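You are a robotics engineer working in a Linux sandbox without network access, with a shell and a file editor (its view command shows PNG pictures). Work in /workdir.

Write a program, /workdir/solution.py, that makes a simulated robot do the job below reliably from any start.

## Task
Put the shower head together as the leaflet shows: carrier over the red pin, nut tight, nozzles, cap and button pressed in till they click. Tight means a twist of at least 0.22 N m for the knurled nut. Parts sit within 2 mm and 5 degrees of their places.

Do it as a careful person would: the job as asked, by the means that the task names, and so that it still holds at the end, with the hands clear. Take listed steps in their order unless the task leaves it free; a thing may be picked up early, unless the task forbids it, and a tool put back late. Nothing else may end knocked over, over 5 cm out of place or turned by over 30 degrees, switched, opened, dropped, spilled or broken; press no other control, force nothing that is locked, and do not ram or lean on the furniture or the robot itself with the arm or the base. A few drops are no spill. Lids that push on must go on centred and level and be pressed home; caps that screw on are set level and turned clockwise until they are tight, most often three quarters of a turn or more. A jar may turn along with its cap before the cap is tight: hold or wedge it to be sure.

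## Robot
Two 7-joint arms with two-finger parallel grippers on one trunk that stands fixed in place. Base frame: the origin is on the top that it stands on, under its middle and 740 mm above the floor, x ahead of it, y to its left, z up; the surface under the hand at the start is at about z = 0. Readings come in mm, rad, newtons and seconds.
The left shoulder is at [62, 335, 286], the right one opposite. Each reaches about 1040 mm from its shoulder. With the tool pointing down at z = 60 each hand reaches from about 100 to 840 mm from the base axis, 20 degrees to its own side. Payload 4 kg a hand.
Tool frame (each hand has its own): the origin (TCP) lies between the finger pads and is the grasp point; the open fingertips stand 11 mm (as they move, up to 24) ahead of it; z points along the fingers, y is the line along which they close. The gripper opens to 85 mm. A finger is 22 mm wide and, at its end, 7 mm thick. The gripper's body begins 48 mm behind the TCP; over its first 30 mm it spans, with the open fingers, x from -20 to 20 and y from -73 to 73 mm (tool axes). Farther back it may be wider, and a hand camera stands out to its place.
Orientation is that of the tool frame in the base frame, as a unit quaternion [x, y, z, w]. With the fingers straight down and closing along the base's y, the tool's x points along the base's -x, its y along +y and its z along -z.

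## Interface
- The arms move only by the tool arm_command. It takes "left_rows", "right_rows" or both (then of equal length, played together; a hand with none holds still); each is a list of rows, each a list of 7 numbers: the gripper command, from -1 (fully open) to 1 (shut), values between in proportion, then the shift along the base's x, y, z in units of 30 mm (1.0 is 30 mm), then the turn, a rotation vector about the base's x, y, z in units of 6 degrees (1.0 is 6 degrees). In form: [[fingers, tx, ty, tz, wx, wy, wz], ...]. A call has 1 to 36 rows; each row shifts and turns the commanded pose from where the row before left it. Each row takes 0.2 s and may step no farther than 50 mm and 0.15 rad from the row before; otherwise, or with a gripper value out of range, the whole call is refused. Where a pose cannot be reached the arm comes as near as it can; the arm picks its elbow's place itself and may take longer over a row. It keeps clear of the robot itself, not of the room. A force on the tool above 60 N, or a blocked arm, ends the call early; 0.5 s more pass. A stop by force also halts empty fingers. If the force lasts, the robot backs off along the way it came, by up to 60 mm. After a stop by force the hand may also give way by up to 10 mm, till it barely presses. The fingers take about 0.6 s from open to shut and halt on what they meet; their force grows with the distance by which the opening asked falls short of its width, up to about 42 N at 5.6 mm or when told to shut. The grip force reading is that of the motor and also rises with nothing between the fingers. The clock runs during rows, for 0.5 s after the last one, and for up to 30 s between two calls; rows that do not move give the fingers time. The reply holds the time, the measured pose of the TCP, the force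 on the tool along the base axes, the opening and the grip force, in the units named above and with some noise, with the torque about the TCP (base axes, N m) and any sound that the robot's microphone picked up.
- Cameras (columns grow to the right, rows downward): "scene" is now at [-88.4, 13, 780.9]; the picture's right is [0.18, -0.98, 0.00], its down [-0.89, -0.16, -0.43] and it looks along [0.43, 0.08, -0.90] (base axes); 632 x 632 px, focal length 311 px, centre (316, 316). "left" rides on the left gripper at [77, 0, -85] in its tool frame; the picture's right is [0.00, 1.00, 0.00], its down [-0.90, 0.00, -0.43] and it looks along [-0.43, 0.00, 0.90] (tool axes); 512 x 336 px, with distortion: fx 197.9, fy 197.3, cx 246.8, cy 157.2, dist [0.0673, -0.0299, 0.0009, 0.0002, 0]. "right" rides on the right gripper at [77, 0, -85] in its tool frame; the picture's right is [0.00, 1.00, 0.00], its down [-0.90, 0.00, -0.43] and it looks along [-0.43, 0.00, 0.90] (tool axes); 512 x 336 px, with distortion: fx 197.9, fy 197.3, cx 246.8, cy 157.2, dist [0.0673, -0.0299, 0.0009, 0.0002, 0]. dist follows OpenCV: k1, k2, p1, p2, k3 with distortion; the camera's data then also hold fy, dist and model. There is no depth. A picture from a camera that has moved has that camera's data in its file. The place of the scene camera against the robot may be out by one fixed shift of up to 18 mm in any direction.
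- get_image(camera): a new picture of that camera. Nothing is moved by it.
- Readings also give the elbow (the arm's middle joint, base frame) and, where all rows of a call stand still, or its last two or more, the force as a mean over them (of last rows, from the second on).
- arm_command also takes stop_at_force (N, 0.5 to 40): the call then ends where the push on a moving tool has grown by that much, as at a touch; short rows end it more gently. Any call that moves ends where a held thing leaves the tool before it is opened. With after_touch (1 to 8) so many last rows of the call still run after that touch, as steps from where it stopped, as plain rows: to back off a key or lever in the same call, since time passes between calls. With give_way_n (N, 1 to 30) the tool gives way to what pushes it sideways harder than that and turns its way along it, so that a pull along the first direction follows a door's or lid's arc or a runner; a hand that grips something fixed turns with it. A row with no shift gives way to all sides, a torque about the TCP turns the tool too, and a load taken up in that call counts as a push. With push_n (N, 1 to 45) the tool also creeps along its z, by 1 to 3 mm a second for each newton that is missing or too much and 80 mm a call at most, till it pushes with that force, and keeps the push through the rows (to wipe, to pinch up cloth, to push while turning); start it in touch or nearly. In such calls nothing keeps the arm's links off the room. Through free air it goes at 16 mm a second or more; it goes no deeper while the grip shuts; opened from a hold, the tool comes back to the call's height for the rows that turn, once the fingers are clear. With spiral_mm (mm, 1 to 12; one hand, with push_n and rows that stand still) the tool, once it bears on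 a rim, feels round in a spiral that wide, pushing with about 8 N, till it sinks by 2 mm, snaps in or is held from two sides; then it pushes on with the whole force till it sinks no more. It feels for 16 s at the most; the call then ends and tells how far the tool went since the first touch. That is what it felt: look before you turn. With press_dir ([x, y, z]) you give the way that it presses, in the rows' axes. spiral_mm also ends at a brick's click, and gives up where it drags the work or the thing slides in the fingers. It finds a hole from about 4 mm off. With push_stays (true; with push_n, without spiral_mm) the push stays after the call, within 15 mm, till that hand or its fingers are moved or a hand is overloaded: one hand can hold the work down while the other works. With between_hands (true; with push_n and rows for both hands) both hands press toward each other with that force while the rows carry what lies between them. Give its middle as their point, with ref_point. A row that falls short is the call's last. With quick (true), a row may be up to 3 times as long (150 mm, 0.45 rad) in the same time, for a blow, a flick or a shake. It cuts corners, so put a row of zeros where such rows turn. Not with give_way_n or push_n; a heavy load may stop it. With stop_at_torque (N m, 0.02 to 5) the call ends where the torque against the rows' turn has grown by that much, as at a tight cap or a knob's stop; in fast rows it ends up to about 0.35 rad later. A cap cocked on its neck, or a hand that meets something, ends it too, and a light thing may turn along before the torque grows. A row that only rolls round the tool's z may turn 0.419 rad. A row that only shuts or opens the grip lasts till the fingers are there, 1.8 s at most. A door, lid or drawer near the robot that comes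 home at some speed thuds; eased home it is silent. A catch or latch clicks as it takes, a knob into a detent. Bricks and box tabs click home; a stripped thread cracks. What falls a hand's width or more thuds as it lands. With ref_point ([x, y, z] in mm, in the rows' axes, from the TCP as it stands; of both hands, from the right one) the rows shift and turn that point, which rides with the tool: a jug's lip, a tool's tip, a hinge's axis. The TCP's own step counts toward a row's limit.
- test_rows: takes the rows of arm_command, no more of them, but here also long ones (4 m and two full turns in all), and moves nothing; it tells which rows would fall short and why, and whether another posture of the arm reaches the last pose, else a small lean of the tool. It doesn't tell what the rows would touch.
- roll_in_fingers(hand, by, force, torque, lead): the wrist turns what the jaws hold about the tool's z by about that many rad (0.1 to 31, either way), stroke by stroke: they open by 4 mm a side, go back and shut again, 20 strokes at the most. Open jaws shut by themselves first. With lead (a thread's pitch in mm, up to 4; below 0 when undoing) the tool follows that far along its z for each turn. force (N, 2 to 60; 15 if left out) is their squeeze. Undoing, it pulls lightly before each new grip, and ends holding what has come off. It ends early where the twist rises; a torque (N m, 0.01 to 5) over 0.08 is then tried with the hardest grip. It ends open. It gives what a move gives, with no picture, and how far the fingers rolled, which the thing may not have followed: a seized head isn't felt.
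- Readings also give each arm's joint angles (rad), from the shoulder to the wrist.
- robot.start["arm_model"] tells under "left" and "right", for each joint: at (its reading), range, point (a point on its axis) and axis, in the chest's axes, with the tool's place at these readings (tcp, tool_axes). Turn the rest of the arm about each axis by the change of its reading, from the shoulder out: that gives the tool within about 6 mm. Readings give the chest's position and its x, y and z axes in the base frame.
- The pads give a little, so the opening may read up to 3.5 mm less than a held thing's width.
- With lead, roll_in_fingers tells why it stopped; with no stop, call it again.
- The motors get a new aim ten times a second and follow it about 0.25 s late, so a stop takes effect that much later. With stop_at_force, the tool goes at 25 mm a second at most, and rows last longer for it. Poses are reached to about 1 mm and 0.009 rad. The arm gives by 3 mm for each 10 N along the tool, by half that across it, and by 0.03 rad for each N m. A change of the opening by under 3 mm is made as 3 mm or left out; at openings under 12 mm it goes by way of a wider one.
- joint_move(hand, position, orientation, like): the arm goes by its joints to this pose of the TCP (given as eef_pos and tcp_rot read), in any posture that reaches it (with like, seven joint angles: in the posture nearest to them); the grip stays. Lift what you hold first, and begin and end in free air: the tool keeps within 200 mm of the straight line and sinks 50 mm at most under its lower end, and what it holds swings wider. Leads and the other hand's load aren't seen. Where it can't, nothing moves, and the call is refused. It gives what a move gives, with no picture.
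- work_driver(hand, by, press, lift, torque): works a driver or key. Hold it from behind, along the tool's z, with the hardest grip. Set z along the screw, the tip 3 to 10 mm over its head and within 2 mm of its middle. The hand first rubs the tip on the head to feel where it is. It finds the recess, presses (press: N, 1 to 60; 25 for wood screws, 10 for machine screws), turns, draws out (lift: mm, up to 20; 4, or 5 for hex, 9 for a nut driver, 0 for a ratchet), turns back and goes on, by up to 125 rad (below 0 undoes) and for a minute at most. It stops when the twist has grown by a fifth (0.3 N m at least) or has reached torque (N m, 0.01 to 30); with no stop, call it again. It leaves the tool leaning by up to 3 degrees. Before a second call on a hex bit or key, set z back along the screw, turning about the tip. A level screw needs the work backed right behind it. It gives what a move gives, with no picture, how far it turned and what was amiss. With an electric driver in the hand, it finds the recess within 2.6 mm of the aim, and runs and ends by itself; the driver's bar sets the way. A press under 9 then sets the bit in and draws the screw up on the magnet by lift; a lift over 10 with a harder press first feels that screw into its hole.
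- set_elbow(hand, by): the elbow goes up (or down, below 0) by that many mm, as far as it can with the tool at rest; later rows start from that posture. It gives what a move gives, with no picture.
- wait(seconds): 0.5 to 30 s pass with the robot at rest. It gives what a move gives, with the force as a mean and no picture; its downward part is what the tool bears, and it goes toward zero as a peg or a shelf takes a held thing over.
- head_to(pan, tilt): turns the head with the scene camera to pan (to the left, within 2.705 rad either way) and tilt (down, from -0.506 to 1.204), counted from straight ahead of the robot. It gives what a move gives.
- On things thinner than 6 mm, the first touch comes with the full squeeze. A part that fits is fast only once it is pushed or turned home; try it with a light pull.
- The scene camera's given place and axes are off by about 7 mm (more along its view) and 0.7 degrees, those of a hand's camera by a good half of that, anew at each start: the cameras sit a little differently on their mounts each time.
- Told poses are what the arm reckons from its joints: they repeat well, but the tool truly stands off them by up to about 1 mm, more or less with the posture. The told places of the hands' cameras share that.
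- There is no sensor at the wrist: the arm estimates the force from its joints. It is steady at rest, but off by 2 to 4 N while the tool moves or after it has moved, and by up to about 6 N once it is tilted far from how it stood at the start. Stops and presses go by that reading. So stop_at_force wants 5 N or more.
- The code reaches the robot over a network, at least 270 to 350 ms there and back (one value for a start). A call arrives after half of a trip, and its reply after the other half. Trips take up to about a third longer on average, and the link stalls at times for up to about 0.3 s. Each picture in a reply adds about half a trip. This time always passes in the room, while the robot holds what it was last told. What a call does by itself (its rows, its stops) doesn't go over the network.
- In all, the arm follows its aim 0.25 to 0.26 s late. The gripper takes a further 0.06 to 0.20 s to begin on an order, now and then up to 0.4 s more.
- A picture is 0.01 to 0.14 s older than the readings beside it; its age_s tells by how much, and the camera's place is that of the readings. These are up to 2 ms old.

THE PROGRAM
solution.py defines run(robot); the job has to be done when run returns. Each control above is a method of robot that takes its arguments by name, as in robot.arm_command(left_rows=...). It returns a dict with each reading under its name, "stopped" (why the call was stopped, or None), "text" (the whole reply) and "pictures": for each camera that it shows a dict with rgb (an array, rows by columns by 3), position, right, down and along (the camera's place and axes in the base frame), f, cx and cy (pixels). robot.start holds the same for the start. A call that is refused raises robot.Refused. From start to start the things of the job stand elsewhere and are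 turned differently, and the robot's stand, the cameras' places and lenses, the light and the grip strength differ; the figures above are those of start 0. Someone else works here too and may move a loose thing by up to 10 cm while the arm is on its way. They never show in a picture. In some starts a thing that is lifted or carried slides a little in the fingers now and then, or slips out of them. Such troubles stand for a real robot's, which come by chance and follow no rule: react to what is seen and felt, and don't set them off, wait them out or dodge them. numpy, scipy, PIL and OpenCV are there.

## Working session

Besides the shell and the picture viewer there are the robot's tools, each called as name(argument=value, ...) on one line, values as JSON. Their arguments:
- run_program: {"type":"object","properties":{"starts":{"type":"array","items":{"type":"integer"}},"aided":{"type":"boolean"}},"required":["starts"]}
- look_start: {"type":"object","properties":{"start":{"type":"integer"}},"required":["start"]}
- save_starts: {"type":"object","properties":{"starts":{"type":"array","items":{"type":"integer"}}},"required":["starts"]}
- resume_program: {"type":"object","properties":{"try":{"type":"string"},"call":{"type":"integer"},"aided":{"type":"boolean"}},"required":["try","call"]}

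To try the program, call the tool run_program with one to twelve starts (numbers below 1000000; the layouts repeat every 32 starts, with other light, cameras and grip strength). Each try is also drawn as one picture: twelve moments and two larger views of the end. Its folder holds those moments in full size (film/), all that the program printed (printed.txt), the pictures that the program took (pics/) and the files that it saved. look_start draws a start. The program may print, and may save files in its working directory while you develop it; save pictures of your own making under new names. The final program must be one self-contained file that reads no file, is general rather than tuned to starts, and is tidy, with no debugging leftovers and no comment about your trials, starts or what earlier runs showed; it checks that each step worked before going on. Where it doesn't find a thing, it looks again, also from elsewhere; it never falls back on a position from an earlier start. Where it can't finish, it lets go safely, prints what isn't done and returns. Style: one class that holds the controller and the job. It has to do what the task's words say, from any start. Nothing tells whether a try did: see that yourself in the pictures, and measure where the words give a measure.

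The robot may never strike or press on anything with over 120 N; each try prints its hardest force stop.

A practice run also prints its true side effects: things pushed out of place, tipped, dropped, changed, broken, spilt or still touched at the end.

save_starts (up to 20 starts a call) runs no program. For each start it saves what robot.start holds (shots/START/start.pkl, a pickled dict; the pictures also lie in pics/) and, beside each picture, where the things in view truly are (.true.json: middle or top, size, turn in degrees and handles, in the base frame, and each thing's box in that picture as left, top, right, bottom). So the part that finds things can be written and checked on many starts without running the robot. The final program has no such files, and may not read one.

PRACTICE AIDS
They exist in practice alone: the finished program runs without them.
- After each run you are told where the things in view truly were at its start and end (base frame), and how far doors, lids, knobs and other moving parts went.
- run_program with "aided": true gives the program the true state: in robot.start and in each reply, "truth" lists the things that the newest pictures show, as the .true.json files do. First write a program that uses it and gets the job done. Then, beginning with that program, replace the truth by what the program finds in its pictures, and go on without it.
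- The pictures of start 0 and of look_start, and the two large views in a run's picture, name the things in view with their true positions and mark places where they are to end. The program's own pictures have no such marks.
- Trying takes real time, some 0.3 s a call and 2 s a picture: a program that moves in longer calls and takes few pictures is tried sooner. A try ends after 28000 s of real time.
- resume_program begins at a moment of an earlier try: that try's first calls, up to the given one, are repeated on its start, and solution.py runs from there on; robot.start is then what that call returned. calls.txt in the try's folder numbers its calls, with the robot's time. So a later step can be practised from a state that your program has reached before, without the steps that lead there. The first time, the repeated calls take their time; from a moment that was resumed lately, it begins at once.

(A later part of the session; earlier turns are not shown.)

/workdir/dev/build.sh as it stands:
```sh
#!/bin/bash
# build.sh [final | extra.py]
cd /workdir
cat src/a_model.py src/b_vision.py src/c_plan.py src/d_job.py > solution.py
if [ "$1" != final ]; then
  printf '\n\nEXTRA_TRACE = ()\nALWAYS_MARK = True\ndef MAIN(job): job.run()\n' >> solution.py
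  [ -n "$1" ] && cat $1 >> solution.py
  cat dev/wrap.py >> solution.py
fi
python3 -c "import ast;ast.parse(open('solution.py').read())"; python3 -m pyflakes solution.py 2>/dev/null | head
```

```bash
cd /workdir && sed -n 330,700p src/d_job.py; cat dev/wrap.py; cat dev/summ.py; cat dev/drop.sh
```

```text
        if step.name == 'ring':
            blocks = blocks + [block(body, *PIN, 56, radius=12)]
        points = hand_points(PARTS[step.name].width + 4)
        options = []
        for seat in (self.seat(hand, step, yaw) for yaw in step.yaws):
            tool = seat @ inv(hold)
            options.append((pose_cost(hand, [tool, hover_over(tool)], points, blocks), seat))
        return min(options, key=lambda option: option[0])

    def best_grip(self, thing, step, grips, barred):
        """The best hand and one of the grips, unlike the barred ones; None if none is possible."""
        blocks, least, best = self.obstacles(but=thing), np.inf, None
        for (penalty, grip), hand in product(sorted(grips, key=lambda pair: pair[0]), SHOULDERS):
            if penalty > least:
                break
            way = [grip.tool, raised(grip.tool, 22), hover_over(grip.tool)]
            way += [viewpoint(grip.tool)] * stands(thing)
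            turn = norm(turn_between(self.tool(), grip.tool))
            cost = (penalty + pose_cost(hand, way, hand_points(grip.opening), blocks)
                    + (min(turn / 10, 2) if hand == self.hand else 6)
                    + 150 * sum(hand == other and norm(turn_between(tool, grip.tool)) < 20
                                for other, tool in barred))
            if cost < least and not (grip.final and np.isinf(self.plan_seat(hand, step, grip.hold)[0])):
                least, best = cost, (hand, grip)
        return best

    def plan_grip(self, thing, step, barred):
        """The hand and the grip for a part; off its middle only where there is no other room."""
        for tilts, shifts in ((TILTS, (0,)), (TILTS[:5], (-8, 8))):
            best = self.best_grip(thing, step, grips_for(thing, tilts, shifts), barred)
            if best:
                return best
        self.forget(thing)
        self.misjudged.append(thing)
        raise RuntimeError(f'the {thing.name} cannot be reached')

    def free_spots(self, radius):
        """Places on the bare table, each with a penalty for being cramped or awkward to reach."""
        scene, blocks = self.look('scene'), self.obstacles()
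        area = np.vstack([loop(10, 0), loop(radius + 25, 0)])
        spots = lattice(np.arange(-240, 241, 30), np.arange(-420, 421, 30), 0)
        for spot in transform(self.body[self.hand], spots):
            gap = clearance(spot[None], blocks) - radius
            awkward = abs(norm((spot - SHOULDERS[self.hand])[:2]) - 490)
            bare = shows(labels_at(scene, area + spot), TABLE).mean() > 0.98
            if gap > 20 and awkward < 190 and bare:
                yield spot, max(60 - gap, 0) / 2 + max(awkward - 50, 0) / 8

    def plan_rests(self):
        """Tool poses that set the held part on the table, with the part's pose; the best first."""
        name, part = self.held, PARTS[self.held]
        blocks, points, options = self.obstacles(), hand_points(part.width + 13), []
        own_yaw = yaw_of(inv(self.hold)) if len(part.holes) else 0
        for (spot, cramped), (tilt, penalty), turn in product(
                self.free_spots(part.radius), rests_for(name, self.hold, (-39, 69)).items(),
                (0, -25, 25, -60, 60, -90, 90, 120, -120, 180)):
            yaw = heading(self.hand, spot) + turn - own_yaw
            tool = on_table(name, spot, yaw, tilt) @ inv(self.hold)
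            tool = raised(tool, max(-transform(tool, hand_points(part.width))[:, 2].min(), 0))
            cost = (pose_cost(self.hand, [raised(tool, 1.5), hover_over(tool)], points, blocks)
                    + cramped + penalty + distance(tool, self.tool()) / 100
                    + norm(turn_between(self.tool(), tool)) / 20)
            if cost < np.inf:
                options.append((cost, tool, on_table(name, spot, yaw, tilt * (abs(tilt) > 40))))
        return [option[1:] for option in sorted(options, key=lambda option: option[0])]

    # ------------------------------------------------------------------------------ handling

    def approach(self, step, barred):
        """Finds a part, looks at it closely and brings the open fingers over it."""
        thing, measured = self.find(step.name), False
        if step.name in self.upset and not thing.inspected:
            thing = self.inspect(step.name, [middle_of(thing)], 35, thing)
        for _ in range(8):
            if thing is None:
                raise RuntimeError(f'the {step.name} is no longer where it was')
            hand, grip = self.plan_grip(thing, step, barred)
            place = viewpoint(grip.tool) if stands(thing) else hover_over(grip.tool)
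            there = (measured and hand == self.hand and distance(self.tool(), place) < 30
                     and norm(turn_between(self.tool(), place)) < 20)
            self.use(hand)
            self.set_fingers(grip.opening)
            if there or self.travel(place):
                if stands(thing) and not there:
                    thing, measured = self.measure(thing), True
                    continue
                if self.move(hover_over(grip.tool)) and self.move(raised(grip.tool, 22), stride=25):
                    if not (grip.final and self.stands_on_its_head(thing)):
                        return thing, grip
                    thing = self.note(turned_over(thing))
                    self.rise()
                    continue
            barred.append((hand, grip.tool))
            self.rise()
        raise RuntimeError(f'the hand did not get to the {step.name}')

    def measure(self, thing):
        """The standing part as the hand's camera now shows it; None if it is gone."""
        name, view = thing.name, self.look()
        seen = [other for other in self.take_stock(view) if other.name == name]
        self.forget(thing)
        if thing.inspected and colour_share(view, name, thing.pose, TABLE) < 0.5:
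            seen = [thing]
        if not seen:
            return None
        nearest = min(seen, key=lambda other: distance(other.pose, thing.pose))
        frame, quality = locate(view, name, nearest.pose)
        if quality < (0.6 if name in DISCS else 0.35) and name not in self.upset:
            self.upset[name] = middle_of(nearest)
            raise RuntimeError(f'the {name} does not seem to stand flat')
        return self.note(nearest._replace(pose=frame))

    def stands_on_its_head(self, thing):
        """Looks closely at a standing part: whether a fall has left its plain end on top."""
        if thing.name not in MARKS:
            return False
        view, key = self.look(), (self.hand, thing.name)
        if colour_share(view, thing.name, thing.pose, TABLE) > 0.5:
            raise RuntimeError(f'the {thing.name} is no longer where it was')
        mark = marking(view, thing.name, locate(view, thing.name, thing.pose)[0])
        if thing.name not in self.upset:
            self.marks[key] = mark
        return mark < 0.68 * self.marks.get(key, MARKS[thing.name][2])

    def pick(self, step, barred):
        """Grips a part and lifts it; tells whether it can go to its place in this grip."""
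        part = PARTS[step.name]
        thing, grip = self.approach(step, barred)
        thing = self.note(thing._replace(score=2.0, inspected=False))
        if step.name == 'ring' and not self.ring_rest:
            self.ring_rest = [block(thing.pose, 0, 0, REST_HEIGHT, radius=76)]
        if not self.move(grip.tool, stop_at_force=14):
            if self.tool()[2, 3] > grip.tool[2, 3] + 2:
                barred.append((self.hand, grip.tool))
                self.misjudged.append(thing)
                raise RuntimeError(f'the fingers met something beside the {step.name}')
            self.lift(1.5)
        self.set_fingers(0)
        least = part.width - 3.5 if stands(thing) else min(part.width, part.height) / 2
        if not least < self.reading('gripper_width') < grip.opening - 2.5:
            self.set_fingers(grip.opening)
            self.misjudged.append(thing)
            raise RuntimeError(f'the fingers did not get the {step.name}')
        self.forget(thing)
        self.held, self.misjudged = step.name, []
        self.hold = pose(grip.tool[:3, :3].T @ (grip.tool - self.tool())[:3, 3] * (1, 0, 1)) @ grip.hold
        self.rise()
        return grip.final

    def measure_hold(self):
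        """Measures how the ring, the carrier or the spray face lies in the fingers."""
        part, view, tool = PARTS[self.held], self.look(), self.tool()
        frame, quality = fit_held(view, self.held, tool, self.hold)
        if quality < 0.5:
            raise RuntimeError(f'the {self.held} does not lie well in the fingers')
        self.hold = frame

    def release(self, margin):
        """Opens the fingers by a margin."""
        self.held = None
        self.set_fingers(self.reading('gripper_width') + margin)

    def put_down(self):
        """Sets the held part on a free piece of table, as nearly upright as its grip allows."""
        for tool, rest in self.plan_rests()[:20]:
            if self.travel(hover_over(tool)):
                self.move(raised(tool, 25))
                self.move(raised(tool, 8), stride=10)
                self.move(raised(tool, -0.3), stop_at_force=10)
                self.note(Thing(self.held, rest, 2.0))
                self.release(13)
                return self.rise()
        self.move(raised(self.aim[self.hand], -underside(self.held, self.tool() @ self.hold)),
                  stop_at_force=10)
        self.upset[self.held] = (self.tool() @ self.hold)[:3, 3]
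        self.release(13)
        self.rise()

    def height_over(self, seat):
        return (self.tool() @ self.hold)[2, 3] - seat[2, 3]

    def insert(self, step):
        """Carries the held part over its place, sets it in and lets go of it."""
        for measured in (False, True) if step.name in DISCS else (True,):
            cost, seat = self.plan_seat(self.hand, step, self.hold)
            target = seat @ inv(self.hold)
            near = norm(turn_between(self.tool(), target)) < 20 and distance(self.tool(), target) < 40
            if cost == np.inf or not (self.move if near else self.travel)(hover_over(target)):
                raise RuntimeError(f'the hand cannot bring the {step.name} to its place')
            if not measured:
                self.measure_hold()
        if not (self.move(raised(target, step.entry + 9)) and self.move(raised(target, step.entry + 3), stride=8)):
            raise RuntimeError(f'the {step.name} met something over its place')
        self.clicked = False
        if step.name == 'ring':
            lowest = transform(target, hand_points(PARTS['ring'].width))[:, 2].min()
            self.move(raised(target, COLLAR_TOP - lowest), stride=4)
        elif step.name == 'nut':
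            self.screw_on(seat)
        else:
            self.set_in(step, seat)
        if self.held:
            self.release(6.5)
        try:
            if step.clicks and not (self.clicked or self.press(step, seat)):
                raise RuntimeError(f'the {step.name} did not click')
            self.rise()
            if not step.clicks and step.name != 'nut':
                self.check_seat(step, seat)
        except RuntimeError:
            self.upset[step.name] = seat[:3, 3]
            raise
        self.fitted.append(Thing(step.name, seat, 0))

    def set_in(self, step, seat):
        """Lowers the held part into its place, feeling for the hole if it meets a rim."""
        def inside():
            return self.clicked or self.height_over(seat) < (step.entry - 2.5 if step.clicks else 1.5)

        pressed_later = step.name in ('cap', 'button')
        self.move(raised(seat @ inv(self.hold), 1.2 if pressed_later else -0.5), stop_at_force=11)
        if not inside():
            self.push(12, spiral_mm=3)
        if not inside():
            raise RuntimeError(f'the {step.name} did not go into its place')
        if step.clicks and not pressed_later and not self.clicked:
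            self.push(25)
            self.lift(0.5)

    def press(self, step, seat):
        """Presses a part home with the shut fingertips; tells whether it clicked."""
        height = PARTS[step.name].height + fingertip(0)
        top = pose(seat[:3, 3] + (0, 0, height), yaw_of(self.tool())) @ DOWN
        self.lift(top[2, 3] + step.entry + 6 - self.tool()[2, 3], stride=9)
        self.set_fingers(0)
        self.move(raised(top, step.entry + 3))
        self.move(top, stop_at_force=11)
        for force in (28, 42):
            if not self.clicked and self.tool()[2, 3] > top[2, 3] - 2:
                self.push(force)
        return self.clicked

    def secure(self):
        """Presses the push fits again if one of them was heard to come loose."""
        for step, thing in zip(STEPS, self.fitted):
            above = pose((*thing.pose[:2, 3], HOVER + 10), heading(self.hand, thing.pose[:3, 3]))
            if self.popped and step.clicks and self.travel(above @ DOWN):
                self.clicked = False
                self.popped -= self.press(step, thing.pose)
                self.rise()

    def roll(self, by, **options):
        """Turns the nut in the fingers, following its thread; gives the angle (rad)."""
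        self.call('roll_in_fingers', hand=self.hand, by=by, force=30,
                  lead=THREAD_PITCH if by > 0 else -THREAD_PITCH, **options)
        self.opening[self.hand], self.aim[self.hand] = self.reading('gripper_width'), self.tool()
        return self.state['fingers rolled']

    def screw_on(self, seat):
        """Sets the nut on the stud and turns it till it is tight; takes it off if it binds."""
        self.lift(-4.5, stop_at_force=10)
        self.held, turned = None, 0
        for _ in range(3):
            turned += self.roll(30, torque=NUT_TORQUE)
            if 'twist' in (self.state['stopped'] or ''):
                if turned > LEAST_NUT_TURN:
                    return
                break
        self.upset['nut'] = seat[:3, 3]
        for _ in range(3):
            self.roll(-30)
            if self.reading('gripper_width') < PARTS['nut'].width + 2:
                self.held, self.opening[self.hand] = 'nut', 0
                break
        raise RuntimeError('the nut did not get tight')

    def check_seat(self, step, seat):
        """Looks whether a part that gives no sign of its own has stayed in its place."""
        part, view = PARTS[step.name], self.look()
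        spread = (2, 2, 1.5, 1.5, 1.5, 3) if step.name in DISCS else (2, 2, 0, 0, 0, 0)
        outline = np.vstack([part.rim, *part.holes])
        frame, quality = fit_pose(view, outline, seat, spread, part.hubs)
        share = colour_share(view, step.name, frame, part.colour)
        if (min(quality, share) < (0.55 if step.name in DISCS else 0.3)
                or norm(frame[:3, 3] - seat[:3, 3]) > 3.5):
            raise RuntimeError(f'the {step.name} does not lie in its place')
        if step.name == 'carrier':
            frame, _ = fit_pose(view, outline, seat, (2, 2, 0, 0, 0, 3), part.hubs)
            self.carrier = inv(self.body[self.hand]) @ frame

    def recover(self):
        """Gets the hand free after a mishap, with what it holds set down."""
        for _ in range(2):
            try:
                self.rise()
                if self.held:
                    self.upset.setdefault(self.held, self.tool()[:3, 3])
                    self.put_down()
                return
            except (RuntimeError, self.robot.Refused) as trouble:
                print(f'While getting free: {trouble}')

    def do_step(self, step):
        barred, troubles = [], 0
        for _ in range(24):
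            try:
                self.secure()
                if self.pick(step, barred):
                    return self.insert(step)
                self.put_down()
                barred.clear()
            except (RuntimeError, self.robot.Refused) as trouble:
                print(f'{step.name}: {trouble}')
                self.recover()
                troubles += 1
                if troubles == 8:
                    break
        raise RuntimeError(f'the {step.name} could not be fitted')

    def run(self):
        try:
            self.survey()
            while self.remaining:
                self.do_step(self.remaining[0])
                self.remaining.pop(0)
            self.secure()
            print('A push fit may be loose.' if self.popped else 'The shower head is put together.')
        except (RuntimeError, self.robot.Refused) as trouble:
            print(f'Stopped: {trouble}. Not done:', ', '.join(step.name for step in self.remaining))
        if not self.park():
            print(f'The {self.hand} arm could not be moved out of the way.')


def run(robot):
    ShowerHeadJob(robot).run()


# ==== development wrapper (not part of the final program)
import pickle as _pk, time as _tm, traceback as _tb
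np.set_printoptions(suppress=True, precision=1, linewidth=200)
_LOG = []; _VIEWS = []; _J = [None]; _N = [0]; _ODD = [None]
def _log(*a):
    _LOG.append(' '.join(str(x) for x in a))
_print = print
def print(*a):
    _log('PRINT', *a); _print(f'[{_J[0].state["t"]:.0f}s c{_N[0]}]', *a)
def _p6(T): return np.r_[T[:3, 3], yaw_of(T), np.degrees(np.arccos(np.clip(abs(T[2, 2]), 0, 1)))]
class _Robot:
    def __init__(s, r): s._r = r; s.start = r.start; s.Refused = r.Refused
    def __getattr__(s, name):
        def f(**kw):
            j = _J[0]; h = j.hand; _N[0] += 1
            try: out = getattr(s._r, name)(**kw)
            except s.Refused as e:
                _log(f'  c{_N[0]} {name} REFUSED', str(e)[:200]); raise
            if name == 'get_image':
                cam = kw['camera']; p = out['pictures'][cam]
                _VIEWS.append(dict(n=_N[0], cam=cam, pic={k: v for k, v in p.items() if k != 'rgb'}, png=cv2.imencode('.png', np.asarray(p['rgb']))[1], tool=j.tool(), w=j.reading('gripper_width'), mount=j.mount[cam].copy(), held=j.held, hold=None if j.hold is None else j.hold.copy(), body=j.body.get(h), by=_tb.extract_stack()[-3 if 0 else -1].name, stack=[x.name for x in _tb.extract_stack()[-8:]], truth=out.get('truth')))
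                _log(f'  c{_N[0]} look {cam} #{len(_VIEWS) - 1}')
                _TN = {'water filter':'filter','flow limiter':'limiter','sealing ring':'ring','nozzle carrier':'carrier','knurled nut':'nut','trim cap':'cap','mode button':'button'}
                tr = out.get('truth') or []
                if j.held and cam != 'scene':
                    c = transform(j.tool() @ j.hold, (0, 0, PARTS[j.held].height / 2))
                    m = [t for t in tr if _TN.get(t['name'], t['name']) == j.held and norm(t['centre'] - c) < 30]
                    if m:
                        m = min(m, key=lambda t: norm(t['centre'] - c)); _log('    true', *((m['centre'] - c) @ j.tool()[:3, :3]).round(1), m['tilt'])
                odd = [f"{t['name']}{t['centre']}/{t['tilt']}" for t in tr if t.get('tilt', 0) > 20]
                if odd and odd != _ODD[0]: _log('    odd', *odd); _ODD[0] = odd
                return out
            if name == 'test_rows':
                _log(f'  c{_N[0]} test_rows', {k: v for k, v in out.items() if k != 'pictures'}); return out
            extra = [x[:160] for x in out['text'].split('\n') if not x.startswith(('left_', 'right_', 't:', 'chest', 'head pan', 'left joints', 'right joints', 'stopped in', 'stops so'))]
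            opt = {k: v for k, v in kw.items() if not k.endswith('_rows') and k not in ('hand', 'position', 'orientation', 'like')}
            T = pose(out[h + '_eef_pos']); T[:3, :3] = Rotation.from_quat(out[h + '_tcp_rot']).as_matrix()
            _log(f'  c{_N[0]} {out["t"]:.0f}s {h[0]} {name[:5]}', opt or '', _p6(T), 'F', np.array(out[h + '_contact_force']).round().astype(int), 'w', out[h + '_gripper_width'], ('q %s' % np.array(out[h + '_joint angles'])) if name != 'arm_command' else '', ('STOP ' + out['stopped'][:80]) if out['stopped'] else '', extra or '')
            return out
        return f
def _trace(name):
    orig = getattr(ShowerHeadJob, name)
    def f(self, *a, **k):
        _log(name, *[x if isinstance(x, str) else getattr(x, 'name', '') for x in a[:1]])
        return orig(self, *a, **k)
    setattr(ShowerHeadJob, name, f)
for _n in ('do_step', 'pick', 'insert', 'put_down', 'press', 'park', 'measure_hold', 'check_seat', 'recover', 'calibrate', 'inspect', 'look_at', 'screw_on', 'drag_out', *EXTRA_TRACE):
    if hasattr(ShowerHeadJob, _n): _trace(_n)
_fit = fit_edges
def fit_edges(scene, outline, hubs, spread, reaches):
    n, q = _fit(scene, outline, hubs, spread, reaches); _log('    fit', np.array2string(n, precision=2), f'q{q:.2f}'); return n, q
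_ts = ShowerHeadJob.take_stock
def _take(self, *a, **k):
    r = _ts(self, *a, **k); _log('    seen', ' '.join(f'{t.name[:4]}({t.pose[0, 3]:.0f},{t.pose[1, 3]:.0f})' for t in r), 'known', len(self.things)); return r
ShowerHeadJob.take_stock = _take
_mv = ShowerHeadJob.move
def _move(self, target, *a, **k):
    r = _mv(self, target, *a, **k); _LOG[-1] += ' err ' + str(self.tool()[:3, 3] - target[:3, 3]); return r
ShowerHeadJob.move = _move
_ho = ShowerHeadJob.height_over
def _hov(self, *a):
    r = _ho(self, *a); _log(f'    height_over {r:.2f}'); return r
ShowerHeadJob.height_over = _hov
_INSP = []; _FITS = []
_TN = {'water filter':'filter','flow limiter':'limiter','sealing ring':'ring','nozzle carrier':'carrier','knurled nut':'nut','trim cap':'cap','mode button':'button'}
_bl = best_lie
def best_lie(*a, **k):
    r = _bl(*a, **k); _FITS.append(round(float(r[1]), 2)); return r
_fl = find_lie
def find_lie(views, name, centre, reach, taken, *a):
    _FITS.clear(); r, fit = _fl(views, name, centre, reach, taken, *a); idx = list(range(len(_VIEWS) - len(views), len(_VIEWS)))
    _INSP.append(dict(name=name, centre=centre, reach=reach, setting=(taken.blocks, taken.seat, [tuple(t) for t in taken.misjudged]), idx=idx))
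    c = centre if r is None else transform(r, (0, 0, PARTS[name].height / 2))
    tr = [t for i in idx for t in (_VIEWS[i]['truth'] or []) if _TN.get(t['name'], t['name']) == name]
    t = min(tr, key=lambda t: norm(t['centre'] - c)) if tr else None
    _log(f'    lie #{len(_INSP) - 1}', _FITS, 'none' if r is None else f'{c.round().astype(int)} tilt {tilt_of(r):.0f}', '' if t is None else f"true {(t['centre'] - c).round().astype(int)} tilt {t['tilt']}")
    return r, fit
_mk = marking
def marking(view, name, frame):
    r = _mk(view, name, frame); c = frame[:3, 3]
    tr = [t for t in (_VIEWS[-1]['truth'] or []) if _TN.get(t['name'], t['name']) == name and norm(t['centre'] - c) < 30]
    _VIEWS[-1]['mark'] = (name, frame); _log(f'    mark {name} {r:.3f}', tr[0]['tilt'] if tr else ''); return r
_rb = rise_between
def rise_between(*a):
    r = _rb(*a)
    if r: _log('    arc', r)
    return r
def run(robot):
    j = ShowerHeadJob(_Robot(robot)); _J[0] = j; t0 = _tm.process_time()
    try:
        MAIN(j)
    finally:
        _print(f'sim {j.state["t"]:.0f}s calls {_N[0]} pics {len(_VIEWS)} cpu {_tm.process_time() - t0:.0f}s')
        open('log.txt', 'w').write('\n'.join(_LOG) + '\n'); _pk.dump(_VIEWS, open('views.pkl', 'wb')); _pk.dump(_INSP, open('insp.pkl', 'wb'))
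import sys,re,glob,os,numpy as np
for d in sys.argv[1:]:
  for f in sorted(glob.glob(f'/workdir/runs/{d}*/log.txt')):
    print('==',f.split('/')[-2]); out=''; ctx=''; lines=[]; arcs=0
    for l in open(f):
        w=l.split()
        if l.startswith('do_step'):
            lines.append(out); out=w[1][:4]
        if not l.startswith(' '):
            ctx=w[0]
            if ctx in('put_down','press'): out+=' '+ctx[:3].upper()
            if ctx=='PRINT': out+=' <'+re.sub(r'^[a-z ]*: (the )?','',l[6:-1])[:40]+'>'
        elif w[0]=='fit':
            n=[float(x) for x in re.findall(r'-?\d+\.\d*',l)]
            if n[-1]<.45: out+=f' {ctx[:5]}q{n[-1]}'
        elif w[0]=='lie':
            m=re.match(r' +lie (#\d+) \[(.*?)\] \[(.*?)\] tilt (\d+) (true \[(.*?)\] tilt (\d+))?',l); best=max(map(float,m[2].split(',')))
            e=np.abs([float(x) for x in m[6].split()]).max() if m[5] else -1
            out+=f' [{m[1]} {best:.2f}'+(f' z{m[3].split()[2]} t{m[4]}/{m[7]}'+(f' e{e:.0f}' if e>2 else '') if best>.45 else '')+']'
        elif w[0]=='mark':
            v=float(w[-2] if w[-1].isdigit() else w[-1]); t=w[-1] if w[-1].isdigit() else '?'
            if t!='0' or v<.03: out+=f' mark{v}/{t}'
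        elif w[0]=='arc': arcs+=1
        elif w[0]=='true':
            n=[float(x) for x in w[1:]]
            if max(map(abs,n[:3]))>2.5: out+=' TRUE'+str(n).replace(' ','')
        elif w[0]=='height_over':
            z=float(w[1])
            if abs(z)>1.6 and not out.endswith(' z%.1f'%z): out+=' z%.1f'%z
        else:
            if 'spiral_mm' in l: out+=' SPIRAL'
            if 'heard' in l: out+=' '+re.search(r"heard: ([^']*)",l).group(1)
            if 'REFUSED' in l: out+=' REF'
            if 'out of reach' in l: out+=' SHORT'
            if 'left the tool' in l: out+=' LEFT'
            if 'STOP' in l and 'above' in l: out+=' FORCE'
            if 'roll_' in l and 'rolled' in l: out+=' roll'+re.search(r'rolled: ([-\d.]*)',l).group(1)[:4]+('T' if 'twist' in l else '')
    lines.append(out+f' arcs{arcs}')
    plain=re.compile(r'^\w+ ?( PUT)?( SPIRAL)?( PRE)?( snap)?( roll1\d\.\d roll\d\.\d+T)?$')
    for x in lines:
        if x and not plain.match(x): print(x[:int(os.environ.get('W',420))])
#!/bin/bash
# drop.sh MODE SEED ONLY
cd /workdir; (echo "MODE='$1'; SEED=${2:-0}; ONLY=(${3}); SKIP=True"; cat dev/x_drop.py) > /tmp/x.py; dev/build.sh /tmp/x.py
```

```bash
cd /workdir && dev/build.sh && ls runs | tail -5
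```

```text
024_start0
024_start3
024_start7
025_start0
025_start5
```

run_program(starts=[5,12,15,37,7,1], aided=true)

```text
start 5: the program ran to its end; ended at 747 s after 356 calls; force stops 0; side effects: none; picture: runs/026_start5/film.png
truly, at the start (base frame, mm): water filter middle [433.0, 70.0, 10.0], turned 160.0 degrees; flow limiter middle [546.0, -76.0, 7.0], turned -93.0 degrees; sealing ring middle [763.0, -105.0, 15.0], turned 180.0 degrees; nozzle carrier middle [773.0, 70.0, 11.0], turned -147.0 degrees; spray face middle [986.0, -47.0, 14.0], turned 117.0 degrees; rain nozzle middle [218.0, 78.0, 9.0], turned 111.0 degrees; jet nozzle middle [420.0, 178.0, 9.0], turned 69.0 degrees; rain nozzle middle [334.0, 132.0, 9.0], turned 100.0 degrees; jet nozzle middle [645.0, 184.0, 9.0], turned 90.0 degrees; rain nozzle middle [304.0, -54.0, 9.0], turned -119.0 degrees; jet nozzle middle [451.0, 10.0, 9.0], turned -134.0 degrees; knurled nut middle [455.0, -111.0, 6.0], turned 152.0 degrees; trim cap middle [301.0, -178.0, 7.0], turned -49.0 degrees; mode button middle [350.0, -73.0, 8.0], turned -40.0 degrees; leaflet middle [615.0, -306.0, 133.0], turned -176.0 degrees
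truly, at the end (base frame, mm): sealing ring middle [600.0, 35.0, 43.0], turned 135.0 degrees; spray face middle [600.0, 35.0, 54.0], turned 180.0 degrees; rain nozzle middle [560.0, 34.0, 58.0], turned 51.0 degrees; jet nozzle middle [640.0, 35.0, 58.0], turned 70.0 degrees; rain nozzle middle [620.0, 1.0, 58.0], turned 175.0 degrees; jet nozzle middle [580.0, 69.0, 58.0], turned -149.0 degrees; rain nozzle middle [620.0, 70.0, 58.0], turned -88.0 degrees; jet nozzle middle [580.0, 0.0, 58.0], turned -131.0 degrees; knurled nut middle [600.0, 35.0, 74.0], turned 125.0 degrees; trim cap middle [600.0, 35.0, 81.0], turned -34.0 degrees; mode button middle [600.0, -83.0, 40.0], turned -40.0 degrees
[355s c186] jet nozzle: the jet nozzle is no longer where it was
[360s c190] jet nozzle: the jet nozzle is no longer where it was
[742s c354] The shower head is put together.
sim 747s calls 356 pics 53 cpu 27s

start 12: the program ran to its end; ended at 767 s after 374 calls; force stops 0; side effects: none; picture: runs/026_start12/film.png
truly, at the start (base frame, mm): water filter middle [598.0, 105.0, 10.0], turned 145.0 degrees; flow limiter middle [591.0, 160.0, 7.0], turned 147.0 degrees; sealing ring middle [334.0, 78.0, 15.0], turned -4.0 degrees; nozzle carrier middle [445.0, -216.0, 11.0], turned 114.0 degrees; spray face middle [193.0, -142.0, 14.0], turned 159.0 degrees; rain nozzle middle [664.0, -51.0, 9.0], turned 91.0 degrees; jet nozzle middle [443.0, 79.0, 9.0], turned -65.0 degrees; rain nozzle middle [640.0, 61.0, 9.0], turned -73.0 degrees; jet nozzle middle [819.0, 84.0, 9.0], turned -130.0 degrees; rain nozzle middle [711.0, 40.0, 9.0], turned 24.0 degrees; jet nozzle middle [797.0, 39.0, 9.0], turned 51.0 degrees; knurled nut middle [630.0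, -139.0, 6.0], turned -121.0 degrees; trim cap middle [896.0, 85.0, 7.0], turned -6.0 degrees; mode button middle [676.0, 135.0, 8.0], turned 83.0 degrees; leaflet middle [529.0, 305.0, 133.0], turned -4.0 degrees; ring rest middle [334.0, 78.0, 6.0], turned -4.0 degrees
truly, at the end (base frame, mm): spray face middle [501.0, -35.0, 54.0], turned 120.0 degrees; rain nozzle middle [481.0, -70.0, 58.0], turned 31.0 degrees; jet nozzle middle [461.0, -35.0, 58.0], turned 24.0 degrees; rain nozzle middle [481.0, 0.0, 58.0], turned -14.0 degrees; jet nozzle middle [521.0, -70.0, 58.0], turned -81.0 degrees; rain nozzle middle [541.0, -36.0, 58.0], turned 81.0 degrees; jet nozzle middle [521.0, -1.0, 58.0], turned 44.0 degrees; knurled nut middle [500.0, -35.0, 74.0], turned -114.0 degrees; trim cap middle [500.0, -35.0, 81.0], turned -34.0 degrees; mode button middle [500.0, 83.0, 40.0], turned 114.0 degrees
[762s c372] The shower head is put together.
sim 767s calls 374 pics 51 cpu 33s

start 15: the program ran to its end; ended at 738 s after 343 calls; force stops 0; side effects: none; picture: runs/026_start15/film.png
truly, at the start (base frame, mm): water filter middle [489.0, 172.0, 10.0], turned 165.0 degrees; flow limiter middle [392.0, 159.0, 7.0], turned -108.0 degrees; sealing ring middle [824.0, 7.0, 15.0], turned 177.0 degrees; nozzle carrier middle [757.0, 206.0, 11.0], turned -48.0 degrees; spray face middle [1022.0, 114.0, 14.0], turned 61.0 degrees; rain nozzle middle [586.0, 152.0, 9.0], turned -154.0 degrees; jet nozzle middle [202.0, -13.0, 9.0], turned 164.0 degrees; rain nozzle middle [314.0, 136.0, 9.0], turned -173.0 degrees; jet nozzle middle [276.0, -20.0, 9.0], turned -156.0 degrees; rain nozzle middle [667.0, -182.0, 9.0], turned 177.0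 degrees; jet nozzle middle [297.0, 183.0, 9.0], turned 21.0 degrees; knurled nut middle [395.0, -55.0, 6.0], turned 4.0 degrees; trim cap middle [468.0, -5.0, 7.0], turned -2.0 degrees; mode button middle [446.0, 103.0, 8.0], turned -133.0 degrees; leaflet middle [551.0, -340.0, 133.0], turned 174.0 degrees
truly, at the end (base frame, mm): spray face middle [599.0, 35.0, 54.0], turned 60.0 degrees; rain nozzle middle [619.0, 0.0, 58.0], turned -49.0 degrees; jet nozzle middle [579.0, 1.0, 58.0], turned 104.0 degrees; rain nozzle middle [559.0, 35.0, 58.0], turned -54.0 degrees; rain nozzle middle [620.0, 69.0, 58.0], turned 133.0 degrees; jet nozzle middle [580.0, 70.0, 58.0], turned -39.0 degrees; knurled nut middle [600.0, 35.0, 74.0], turned -55.0 degrees; trim cap middle [600.0, 35.0, 81.0], turned 13.0 degrees; mode button middle [600.0, -83.0, 40.0], turned -133.0 degrees
[732s c341] The shower head is put together.
sim 738s calls 343 pics 48 cpu 23s

start 37: the program ran to its end; ended at 712 s after 338 calls; force stops 0; side effects: none; picture: runs/026_start37/film.png
truly, at the start (base frame, mm): water filter middle [433.0, 70.0, 10.0], turned 160.0 degrees; flow limiter middle [546.0, -76.0, 7.0], turned -93.0 degrees; sealing ring middle [763.0, -105.0, 15.0], turned 180.0 degrees; nozzle carrier middle [773.0, 70.0, 11.0], turned -147.0 degrees; spray face middle [986.0, -47.0, 14.0], turned 117.0 degrees; rain nozzle middle [218.0, 78.0, 9.0], turned 111.0 degrees; jet nozzle middle [420.0, 178.0, 9.0], turned 69.0 degrees; rain nozzle middle [334.0, 132.0, 9.0], turned 100.0 degrees; jet nozzle middle [645.0, 184.0, 9.0], turned 90.0 degrees; rain nozzle middle [304.0, -54.0, 9.0], turned -119.0 degrees; jet nozzle middle [451.0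, 10.0, 9.0], turned -134.0 degrees; knurled nut middle [455.0, -111.0, 6.0], turned 152.0 degrees; trim cap middle [301.0, -178.0, 7.0], turned -49.0 degrees; mode button middle [350.0, -73.0, 8.0], turned -40.0 degrees; leaflet middle [615.0, -306.0, 133.0], turned -176.0 degrees
truly, at the end (base frame, mm): sealing ring middle [601.0, 35.0, 43.0], turned 135.0 degrees; spray face middle [601.0, 34.0, 54.0], turned -180.0 degrees; rain nozzle middle [561.0, 34.0, 58.0], turned 52.0 degrees; jet nozzle middle [581.0, -1.0, 58.0], turned 8.0 degrees; rain nozzle middle [621.0, 0.0, 58.0], turned 176.0 degrees; jet nozzle middle [580.0, 69.0, 58.0], turned -149.0 degrees; rain nozzle middle [620.0, 69.0, 58.0], turned -87.0 degrees; jet nozzle middle [641.0, 35.0, 58.0], turned -132.0 degrees; knurled nut middle [600.0, 35.0, 74.0], turned 126.0 degrees; trim cap middle [600.0, 35.0, 81.0], turned -49.0 degrees; mode button middle [600.0, -83.0, 41.0], turned -40.0 degrees
[709s c337] The shower head is put together.
sim 712s calls 338 pics 48 cpu 24s

start 7: the program ran to its end; ended at 770 s after 372 calls; force stops 0; side effects: none; picture: runs/026_start7/film.png
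truly, at the start (base frame, mm): water filter middle [529.0, -88.0, 10.0], turned 100.0 degrees; flow limiter middle [446.0, 74.0, 7.0], turned 151.0 degrees; sealing ring middle [462.0, 171.0, 15.0], turned -90.0 degrees; nozzle carrier middle [140.0, 143.0, 11.0], turned 35.0 degrees; spray face middle [380.0, 346.0, 14.0], turned 23.0 degrees; rain nozzle middle [327.0, -312.0, 9.0], turned 177.0 degrees; jet nozzle middle [212.0, 26.0, 9.0], turned -123.0 degrees; rain nozzle middle [328.0, -153.0, 9.0], turned 166.0 degrees; jet nozzle middle [435.0, -62.0, 9.0], turned 5.0 degrees; rain nozzle middle [268.0, -146.0, 9.0], turned 94.0 degrees; jet nozzle middle [238.0, -395.0, 9.0], turned -167.0 degrees; knurled nut middle [89.0, -221.0, 6.0], turned -82.0 degrees; trim cap middle [472.0, -138.0, 7.0], turned 15.0 degrees; mode button middle [387.0, -391.0, 8.0], turned 43.0 degrees; ring rest middle [462.0, 171.0, 6.0], turned -90.0 degrees; leaflet middle [693.0, -58.0, 133.0], turned -90.0 degrees
truly, at the end (base frame, mm): spray face middle [314.0, 0.0, 54.0], turned 150.0 degrees; rain nozzle middle [315.0, -39.0, 58.0], turned 118.0 degrees; jet nozzle middle [314.0, 41.0, 58.0], turned -122.0 degrees; rain nozzle middle [279.0, 20.0, 58.0], turned 107.0 degrees; jet nozzle middle [280.0, -20.0, 58.0], turned 37.0 degrees; rain nozzle middle [349.0, 21.0, 58.0], turned -100.0 degrees; jet nozzle middle [349.0, -19.0, 58.0], turned -81.0 degrees; knurled nut middle [315.0, 0.0, 74.0], turned -118.0 degrees; trim cap middle [315.0, 0.0, 81.0], turned 14.0 degrees; mode button middle [433.0, 0.0, 40.0], turned 102.0 degrees
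[478s c255] spray face: the spray face did not go into its place
[488s c260] While getting free: it slipped out of the fingers
[765s c370] The shower head is put together.
sim 770s calls 372 pics 55 cpu 31s

start 1: the program ran to its end; ended at 694 s after 341 calls; force stops 0; side effects: none; picture: runs/026_start1/film.png
truly, at the start (base frame, mm): water filter middle [673.0, -169.0, 10.0], turned 170.0 degrees; flow limiter middle [659.0, 194.0, 7.0], turned -99.0 degrees; sealing ring middle [782.0, -100.0, 15.0], turned -175.0 degrees; nozzle carrier middle [767.0, 160.0, 11.0], turned -108.0 degrees; spray face middle [966.0, -90.0, 14.0], turned 75.0 degrees; rain nozzle middle [346.0, -55.0, 9.0], turned -72.0 degrees; jet nozzle middle [421.0, 50.0, 9.0], turned -123.0 degrees; rain nozzle middle [462.0, 52.0, 9.0], turned 6.0 degrees; jet nozzle middle [165.0, -71.0, 9.0], turned -136.0 degrees; rain nozzle middle [558.0, 153.0, 9.0], turned -33.0 degrees; jet nozzle middle [438.0, -134.0, 9.0], turned -135.0 degrees; knurled nut middle [470.0, -14.0, 6.0], turned -12.0 degrees; trim cap middle [492.0, -94.0, 7.0], turned -131.0 degrees; mode button middle [653.0, -129.0, 8.0], turned -93.0 degrees; leaflet middle [583.0, -323.0, 133.0], turned 176.0 degrees
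truly, at the end (base frame, mm): spray face middle [600.0, 35.0, 54.0], turned 60.0 degrees; rain nozzle middle [620.0, 70.0, 58.0], turned -132.0 degrees; jet nozzle middle [640.0, 36.0, 58.0], turned -124.0 degrees; rain nozzle middle [620.0, 1.0, 58.0], turned 63.0 degrees; jet nozzle middle [580.0, 1.0, 58.0], turned 164.0 degrees; rain nozzle middle [560.0, 36.0, 58.0], turned -63.0 degrees; jet nozzle middle [580.0, 70.0, 58.0], turned -16.0 degrees; knurled nut middle [600.0, 35.0, 74.0], turned 6.0 degrees; trim cap middle [600.0, 35.0, 81.0], turned -135.0 degrees; mode button middle [600.0, -83.0, 40.0], turned -63.0 degrees
[690s c339] The shower head is put together.
sim 694s calls 341 pics 47 cpu 23s
```

```bash
cd /workdir && python3 dev/summ.py 026_ && grep -n "do_step spray face" -A75 runs/026_start7/log.txt | cut -c1-230
```

```text
== 026_start1
rain z2.2 snap
butt PRE snap <The shower head is put together.> arcs2
== 026_start12
jet PUT pickq0.41 snap
butt PRE snap <The shower head is put together.> arcs2
== 026_start15
ring TRUE[-10.4,1.4,-4.9,1.0]
butt PRE snap <The shower head is put together.> arcs5
== 026_start37
jet z5.6 SPIRAL snap
cap z3.5 PRE snap
butt PRE snap <The shower head is put together.> arcs3
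== 026_start5
jet <jet nozzle is no longer where it was> <jet nozzle is no longer where it was> snap
butt z2.0 PRE snap <The shower head is put together.> arcs3
== 026_start7
jet mark0.029/0 snap
spra z3.9 SPIRAL z3.0 <spray face did not go into its place> PUT LEFT <While getting free: it slipped out of th> [#0 1.00 z14 t0/0]
butt PRE snap <The shower head is put together.> arcs4
350:do_step spray face
351-pick spray face
352-park
353-  c237 442s r arm_c  [349.7 -19.1 148.3  60.4   0.1] F [-1 -1 -1] w 24.8    err [ -0.1  -0.7 -11.7]
354-  c238 445s r joint  [ 500.  -330.2  600.2   -0.2   39.9] F [-1 -2 -1] w 24.8 q [ 0.  -0.1  0.   1.2 -0.   1.3  0. ]  
355-  c239 446s l arm_c  [499.7 330.1 599.9  -0.1  39.9] F [ 1 -1  1] w 48.7   
356-  c240 450s l joint  [318.8 345.6 135.    0.1   0.2] F [1 0 2] w 48.7 q [-0.   0.2  0.   2.3 -0.   0.6  0.1]  
357-  c241 look left #38
358-    seen spra(379,346) known 4
359-    fit [ 0.36 -0.33  0.    0.    0.    0.  ] q1.00
360-    fit [ 0.02 -0.04 -0.    0.    0.   -0.08] q1.00
361-  c242 452s l arm_c  [379.3 346.2 134.8   7.9   0.1] F [-1 -1  2] w 48.7    err [-0.1  0.2 -0.2]
362-  c243 454s l arm_c  [379.1 345.8  66.4   7.8   0.2] F [-1 -1  1] w 48.7    err [-0.3 -0.2  0. ]
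363-  c244 456s l arm_c {'stop_at_force': 14} [379.  346.1  43.9   7.9   0.2] F [ 0 -1  2] w 48.7    err [-0.4  0.1 -0.5]
364-  c245 457s l arm_c  [378.9 346.1  44.2   7.8   0.2] F [0 0 2] w 34.7   
365-  c246 458s l arm_c  [379.2 345.8  69.7   7.8   0.3] F [ 0  0 -1] w 34.7    err [-0.2 -0.2  0.3]
366-  c247 460s l arm_c  [378.8 346.  134.6   7.8   0.2] F [1 0 1] w 34.7    err [-0.6 -0.  -0.4]
367-insert spray face
368-    arc 0.12
369-  c248 462s l joint  [408.8 169.6 181.6 -48.9   7.1] F [0 2 0] w 34.7 q [ 0.4  0.3  0.   2.  -0.   0.7  0.4]  
370-  c249 464s l joint  [ 315.     1.2  134.8 -105.2    0.1] F [0 1 1] w 34.7 q [ 0.9  0.5 -0.   1.9  0.   0.8  0.9]  
371-measure_hold
372-  c250 look left #39
373-    true 0.9 0.6 -0.2 0
374-    fit [ 1.33  0.14  0.4  -0.17 -0.18 -0.04] q0.88
375-  c251 466s l arm_c  [ 315.     1.   134.8 -105.2    0.1] F [0 1 1] w 34.7    err [ 0.3 -0.1 -0.2]
376-  c252 467s l arm_c  [ 314.1    1.4  110.  -105.2    0.1] F [0 0 1] w 34.7    err [-0.6  0.3 -0.2]
377-  c253 468s l arm_c  [ 314.5    1.2  104.6 -105.2    0.1] F [0 0 0] w 34.7    err [-0.2  0.1  0.4]
378-  c254 470s l arm_c {'stop_at_force': 11} [ 314.5    0.9   88.1 -105.2    0.1] F [0 0 5] w 34.7  STOP stopped in row 1 (left hand): the force on the tool changed by as much as was as  err [-0.2 -0.2  4.4]
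379-    height_over 3.90
380-  c255 478s l arm_c {'push_n': 12, 'spiral_mm': 3} [ 315.8    3.1   87.2 -104.5    0.8] F [ 0 -1  1] w 34.7  STOP stopped in row 2 (left hand): it sank and bears again, or is held from two sides ['the left tool went since the 
381-    height_over 3.01
382-PRINT spray face: the spray face did not go into its place
383-recover
384-  c256 480s l arm_c  [ 315.8    3.4  112.1 -104.5    0.8] F [ 0 -1 -2] w 34.7    err [ 0.   0.3 -0.1]
385-  c257 481s l arm_c  [ 316.4    4.2  134.5 -104.5    0.8] F [ 1 -1 -1] w 34.7    err [ 0.6  0.8 -0.5]
386-put_down
387-  c258 look scene #40
388-    arc 0.12
389-  c259 485s l joint  [ 471.9  165.5  186.9 -108.1    7.2] F [-1 -1  0] w 34.7 q [ 0.3  0.4 -0.1  1.8  0.   0.8  1.5]  
390-  c260 488s l joint  [ 497.2  383.7  137.1 -111.9    0.6] F [1 0 0] w 0.0 q [-0.1  0.5 -0.   1.8  0.   0.8  2.1] STOP stopped (left hand): the held thing left the tool; the commanded pose is now the ['stopped (left hand): the 
391-PRINT While getting free: it slipped out of the fingers
392-pick spray face
393-look_at 
394-  c261 490s l arm_c  [ 497.1  383.3  136.8 -112.     0.6] F [1 0 0] w 85.2   
395-  c262 497s l joint  [462.4 328.3 304.7  -0.5   0.2] F [0 0 0] w 85.2 q [ 0.   0.2  0.   1.6 -0.   1.3  0. ]  
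396-  c263 look left #41
397-    seen spra(497,390) known 4
398-inspect spray face
399-look_at 
400-  c264 500s l joint  [421.1 379.3 135.    7.6   0.3] F [ 0 -1  3] w 85.2 q [-0.1  0.4 -0.   2.  -0.   0.7  0. ]  
401-  c265 look left #42
402-  c266 502s l joint  [455.4 475.6 135.    7.6   0.3] F [-1 -2  2] w 85.2 q [-0.3  0.5  0.   1.8 -0.   0.8  0.2]  
403-  c267 look left #43
404-  c268 505s l joint  [537.1 394.9 134.9   7.6   0.3] F [-2  1  1] w 85.2 q [-0.1  0.6  0.   1.6 -0.   0.9  0. ]  
405-  c269 look left #44
406-  c270 507s l joint  [479.2 295.5 134.8   7.6   0.2] F [0 1 0] w 85.2 q [ 0.1  0.5  0.   1.9 -0.   0.8 -0.2]  
407-  c271 look left #45
408-    lie #0 [0.99, 1.0] [499 390  14] tilt 0 true [0 0 0] tilt 0
409-  c272 512s l arm_c  [479.4 295.9 134.8   7.6   0. ] F [0 1 0] w 48.0   
410-  c273 513s l joint  [440.4 374.8 134.8  15.1   0.1] F [ 0 -2  2] w 48.0 q [-0.1  0.4  0.   2.  -0.   0.8 -0.1]  
411-  c274 look left #46
412-    seen spra(498,390) known 4
413-    fit [-0.12 -0.14  0.    0.    0.    0.  ] q1.00
414-    fit [-0.02  0.01  0.    0.    0.   -0.34] q1.00
415-  c275 516s l arm_c  [499.  390.1 134.8   7.7   0.1] F [-1 -2  2] w 48.0    err [ 0.2 -0.  -0.2]
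416-  c276 517s l arm_c  [498.9 390.3  66.    7.8   0.1] F [ 0 -1  3] w 48.0    err [ 0.1  0.2 -0.4]
417-  c277 519s l arm_c {'stop_at_force': 14} [498.7 390.2  44.5   7.8   0.1] F [-2  0  3] w 48.0    err [-0.1  0.1  0.1]
418-  c278 520s l arm_c  [498.6 390.1  44.5   7.8   0.2] F [-2 -1  2] w 34.7   
419-  c279 522s l arm_c  [498.6 390.2  69.1   7.8   0.1] F [ 0 -1 -1] w 34.7    err [-0.2  0.1 -0.3]
420-  c280 523s l arm_c  [498.3 389.7 135.1   7.8   0.2] F [ 0 -1 -2] w 34.7    err [-0.5 -0.4  0.1]
421-insert spray face
422-    arc 0.12
423-  c281 525s l joint  [471.6 162.5 188.4 -48.8   7. ] F [0 0 0] w 34.7 q [ 0.4  0.4 -0.   1.8  0.   0.8  0.5]  
424-  c282 527s l joint  [ 314.1    0.9  134.9 -105.3    0.2] F [0 0 0] w 34.7 q [ 0.9  0.5 -0.   1.9  0.   0.8  0.9]  
425-measure_hold
```

```bash
cd /workdir && sed -n 425,445p runs/026_start7/log.txt | cut -c1-200; grep -n "c255" runs/026_start7/log.txt | cut -c200-600; for r in runs/026_* runs/022_*; do echo $r; awk '/^insert spray face/,/^do_step nut/' $r/log.txt | grep -E "true|fit|height_over" | tr -s ' ' | tr '\n' ';' | cut -c1-330; echo; done
```

```text
measure_hold
  c283 look left #47
    true 0.6 -0.1 0.6 0
    fit [ 0.55 -0.6   0.37 -0.08 -0.28  0.1 ] q0.89
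  c284 529s l arm_c  [ 314.5    0.9  134.8 -105.2    0.2] F [ 1  0 -2] w 34.7    err [-0.1  0.1 -0.2]
  c285 530s l arm_c  [ 314.7    0.5  110.3 -105.2    0.2] F [ 0 -1  1] w 34.7    err [ 0.1 -0.3 -0.2]
  c286 531s l arm_c  [ 314.5    1.1  104.8 -105.2    0.2] F [ 0 -2  2] w 34.7    err [-0.1  0.3  0.3]
  c287 533s l arm_c {'stop_at_force': 11} [ 314.6    0.9   84.6 -105.2    0.2] F [ 0 -1  3] w 34.7    err [-0.   0.1  0.6]
    height_over 0.10
    height_over 0.10
  c288 535s l arm_c  [ 314.6    0.8   84.5 -105.2    0.2] F [0 0 3] w 41.2   
  c289 536s l arm_c  [ 314.7    1.1  109.6 -105.2    0.2] F [ 0 -1  0] w 41.2    err [0.1 0.3 0.6]
  c290 537s l arm_c  [ 314.2    1.1  135.6 -105.2    0.1] F [ 0 -1  0] w 41.2    err [-0.4  0.3  0.6]
check_seat spray face
  c291 look left #48
    fit [-0.62  0.45 -0.2   0.16 -0.14 -0.09] q0.79
do_step nut
pick nut
  c292 540s l arm_c  [ 314.1    1.1  135.1 -105.2    0.2] F [ 0 -1  1] w 48.4   
  c293 550s l joint  [  94.9 -212.1  135.1   59.7    7.9] F [ 0 -1 -1] w 48.4 q [ 1.5  0.6  0.   1.5 -0.1  0.8 -2.4]  
  c294 look left #49
['the left tool went since the first touch: [1.2, 2.6, -1.1]']
runs/026_start1
 true 0.1 0.2 -0.6 0; fit [-0.41 -0.07 -0.51 -0.1 0.18 0.25] q0.80; height_over 0.00; height_over 0.00; fit [ 0.02 0.39 -0.14 -0.12 0.02 -0.34] q0.77;

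runs/026_start12
 true -1.7 0.5 0.2 0; fit [-0.47 0.11 0.04 0.05 -0.07 -0.24] q0.83; height_over 0.00; height_over 0.00; fit [-0.1 0.27 0.15 0.05 -0.04 0.35] q0.74;

runs/026_start15
 true -0.5 0.5 -0.0 0; fit [-0.11 -0.85 -0.2 -0.1 -0.26 0.03] q0.95; height_over -0.30; height_over -0.30; fit [-0.28 0.56 0.07 0.22 0.28 -0.23] q0.82;

runs/026_start37
 true 0.6 -1.1 0.2 0; fit [ 0.29 0.31 -0.28 -0.23 -0.14 -0.02] q0.88; height_over -0.00; height_over -0.00; fit [ 0.81 -1.03 0.25 -0.01 -0. 0.06] q0.80;

runs/026_start5
 true 0.5 -0.3 -0.5 0; fit [ 0.17 0.05 -0.23 -0.06 0.02 -0.13] q0.90; height_over -0.10; height_over -0.10; fit [ 0.19 -0.23 0.04 0.07 0.12 -0.13] q0.73;

runs/026_start7
 true 0.9 0.6 -0.2 0; fit [ 1.33 0.14 0.4 -0.17 -0.18 -0.04] q0.88; height_over 3.90; height_over 3.01; lie #0 [0.99, 1.0] [499 390 14] tilt 0 true [0 0 0] tilt 0; fit [-0.12 -0.14 0. 0. 0. 0. ] q1.00; fit [-0.02 0.01 0. 0. 0. -0.34] q1.00; true 0.6 -0.1 0.6 0; fit [ 0.55 -0.6 0.37 -0.08 -0.28 0.1 ] q0.89; height_over 0.10; heig

runs/022_start11
 true 0.4 -1.2 0.0 0; fit [ 0.41 -0.44 0.36 0.37 0. -0.19] q0.88; height_over 0.00; height_over 0.00; fit [0.02 0.19 0. 0. 0. 0.34] q0.76;

runs/022_start12
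 true -1.4 0.2 0.4 0; fit [-0.42 0.29 0.11 -0.08 -0.2 -0.04] q0.86; height_over -0.30; height_over -0.30; fit [0. 0.08 0. 0. 0. 0.18] q0.73;

runs/022_start15
 true 0.6 -0.0 -0.0 0; fit [ 0.02 -0.38 -0.19 -0.48 -0.29 0.11] q0.94; height_over 0.10; height_over 0.10; fit [ 0.77 0.28 -0. 0. 0. -0.11] q0.78;

runs/022_start39
 true -0.4 -0.7 0.6 0; fit [ 0.48 -0.64 0.5 -0.15 -0.37 -0.21] q0.87; height_over 0.20; height_over 0.20; fit [-0.41 -0.42 0. 0. 0. 0.2 ] q0.79;

runs/022_start5
 true 0.8 0.3 0.6 0; fit [ 0.42 0.61 0.08 0.11 -0.08 -0.01] q0.86; height_over 0.30; height_over 0.30; fit [ 0.49 -0.43 0. 0. 0. -0.02] q0.74;

runs/022_start7
 true -0.0 -0.1 3.2 0; fit [-0.03 0.35 2.76 0.13 -0.14 3.68] q0.89; height_over 0.04; height_over 0.04; fit [ 0.01 -0.43 0. 0. 0. 0.19] q0.78;
```

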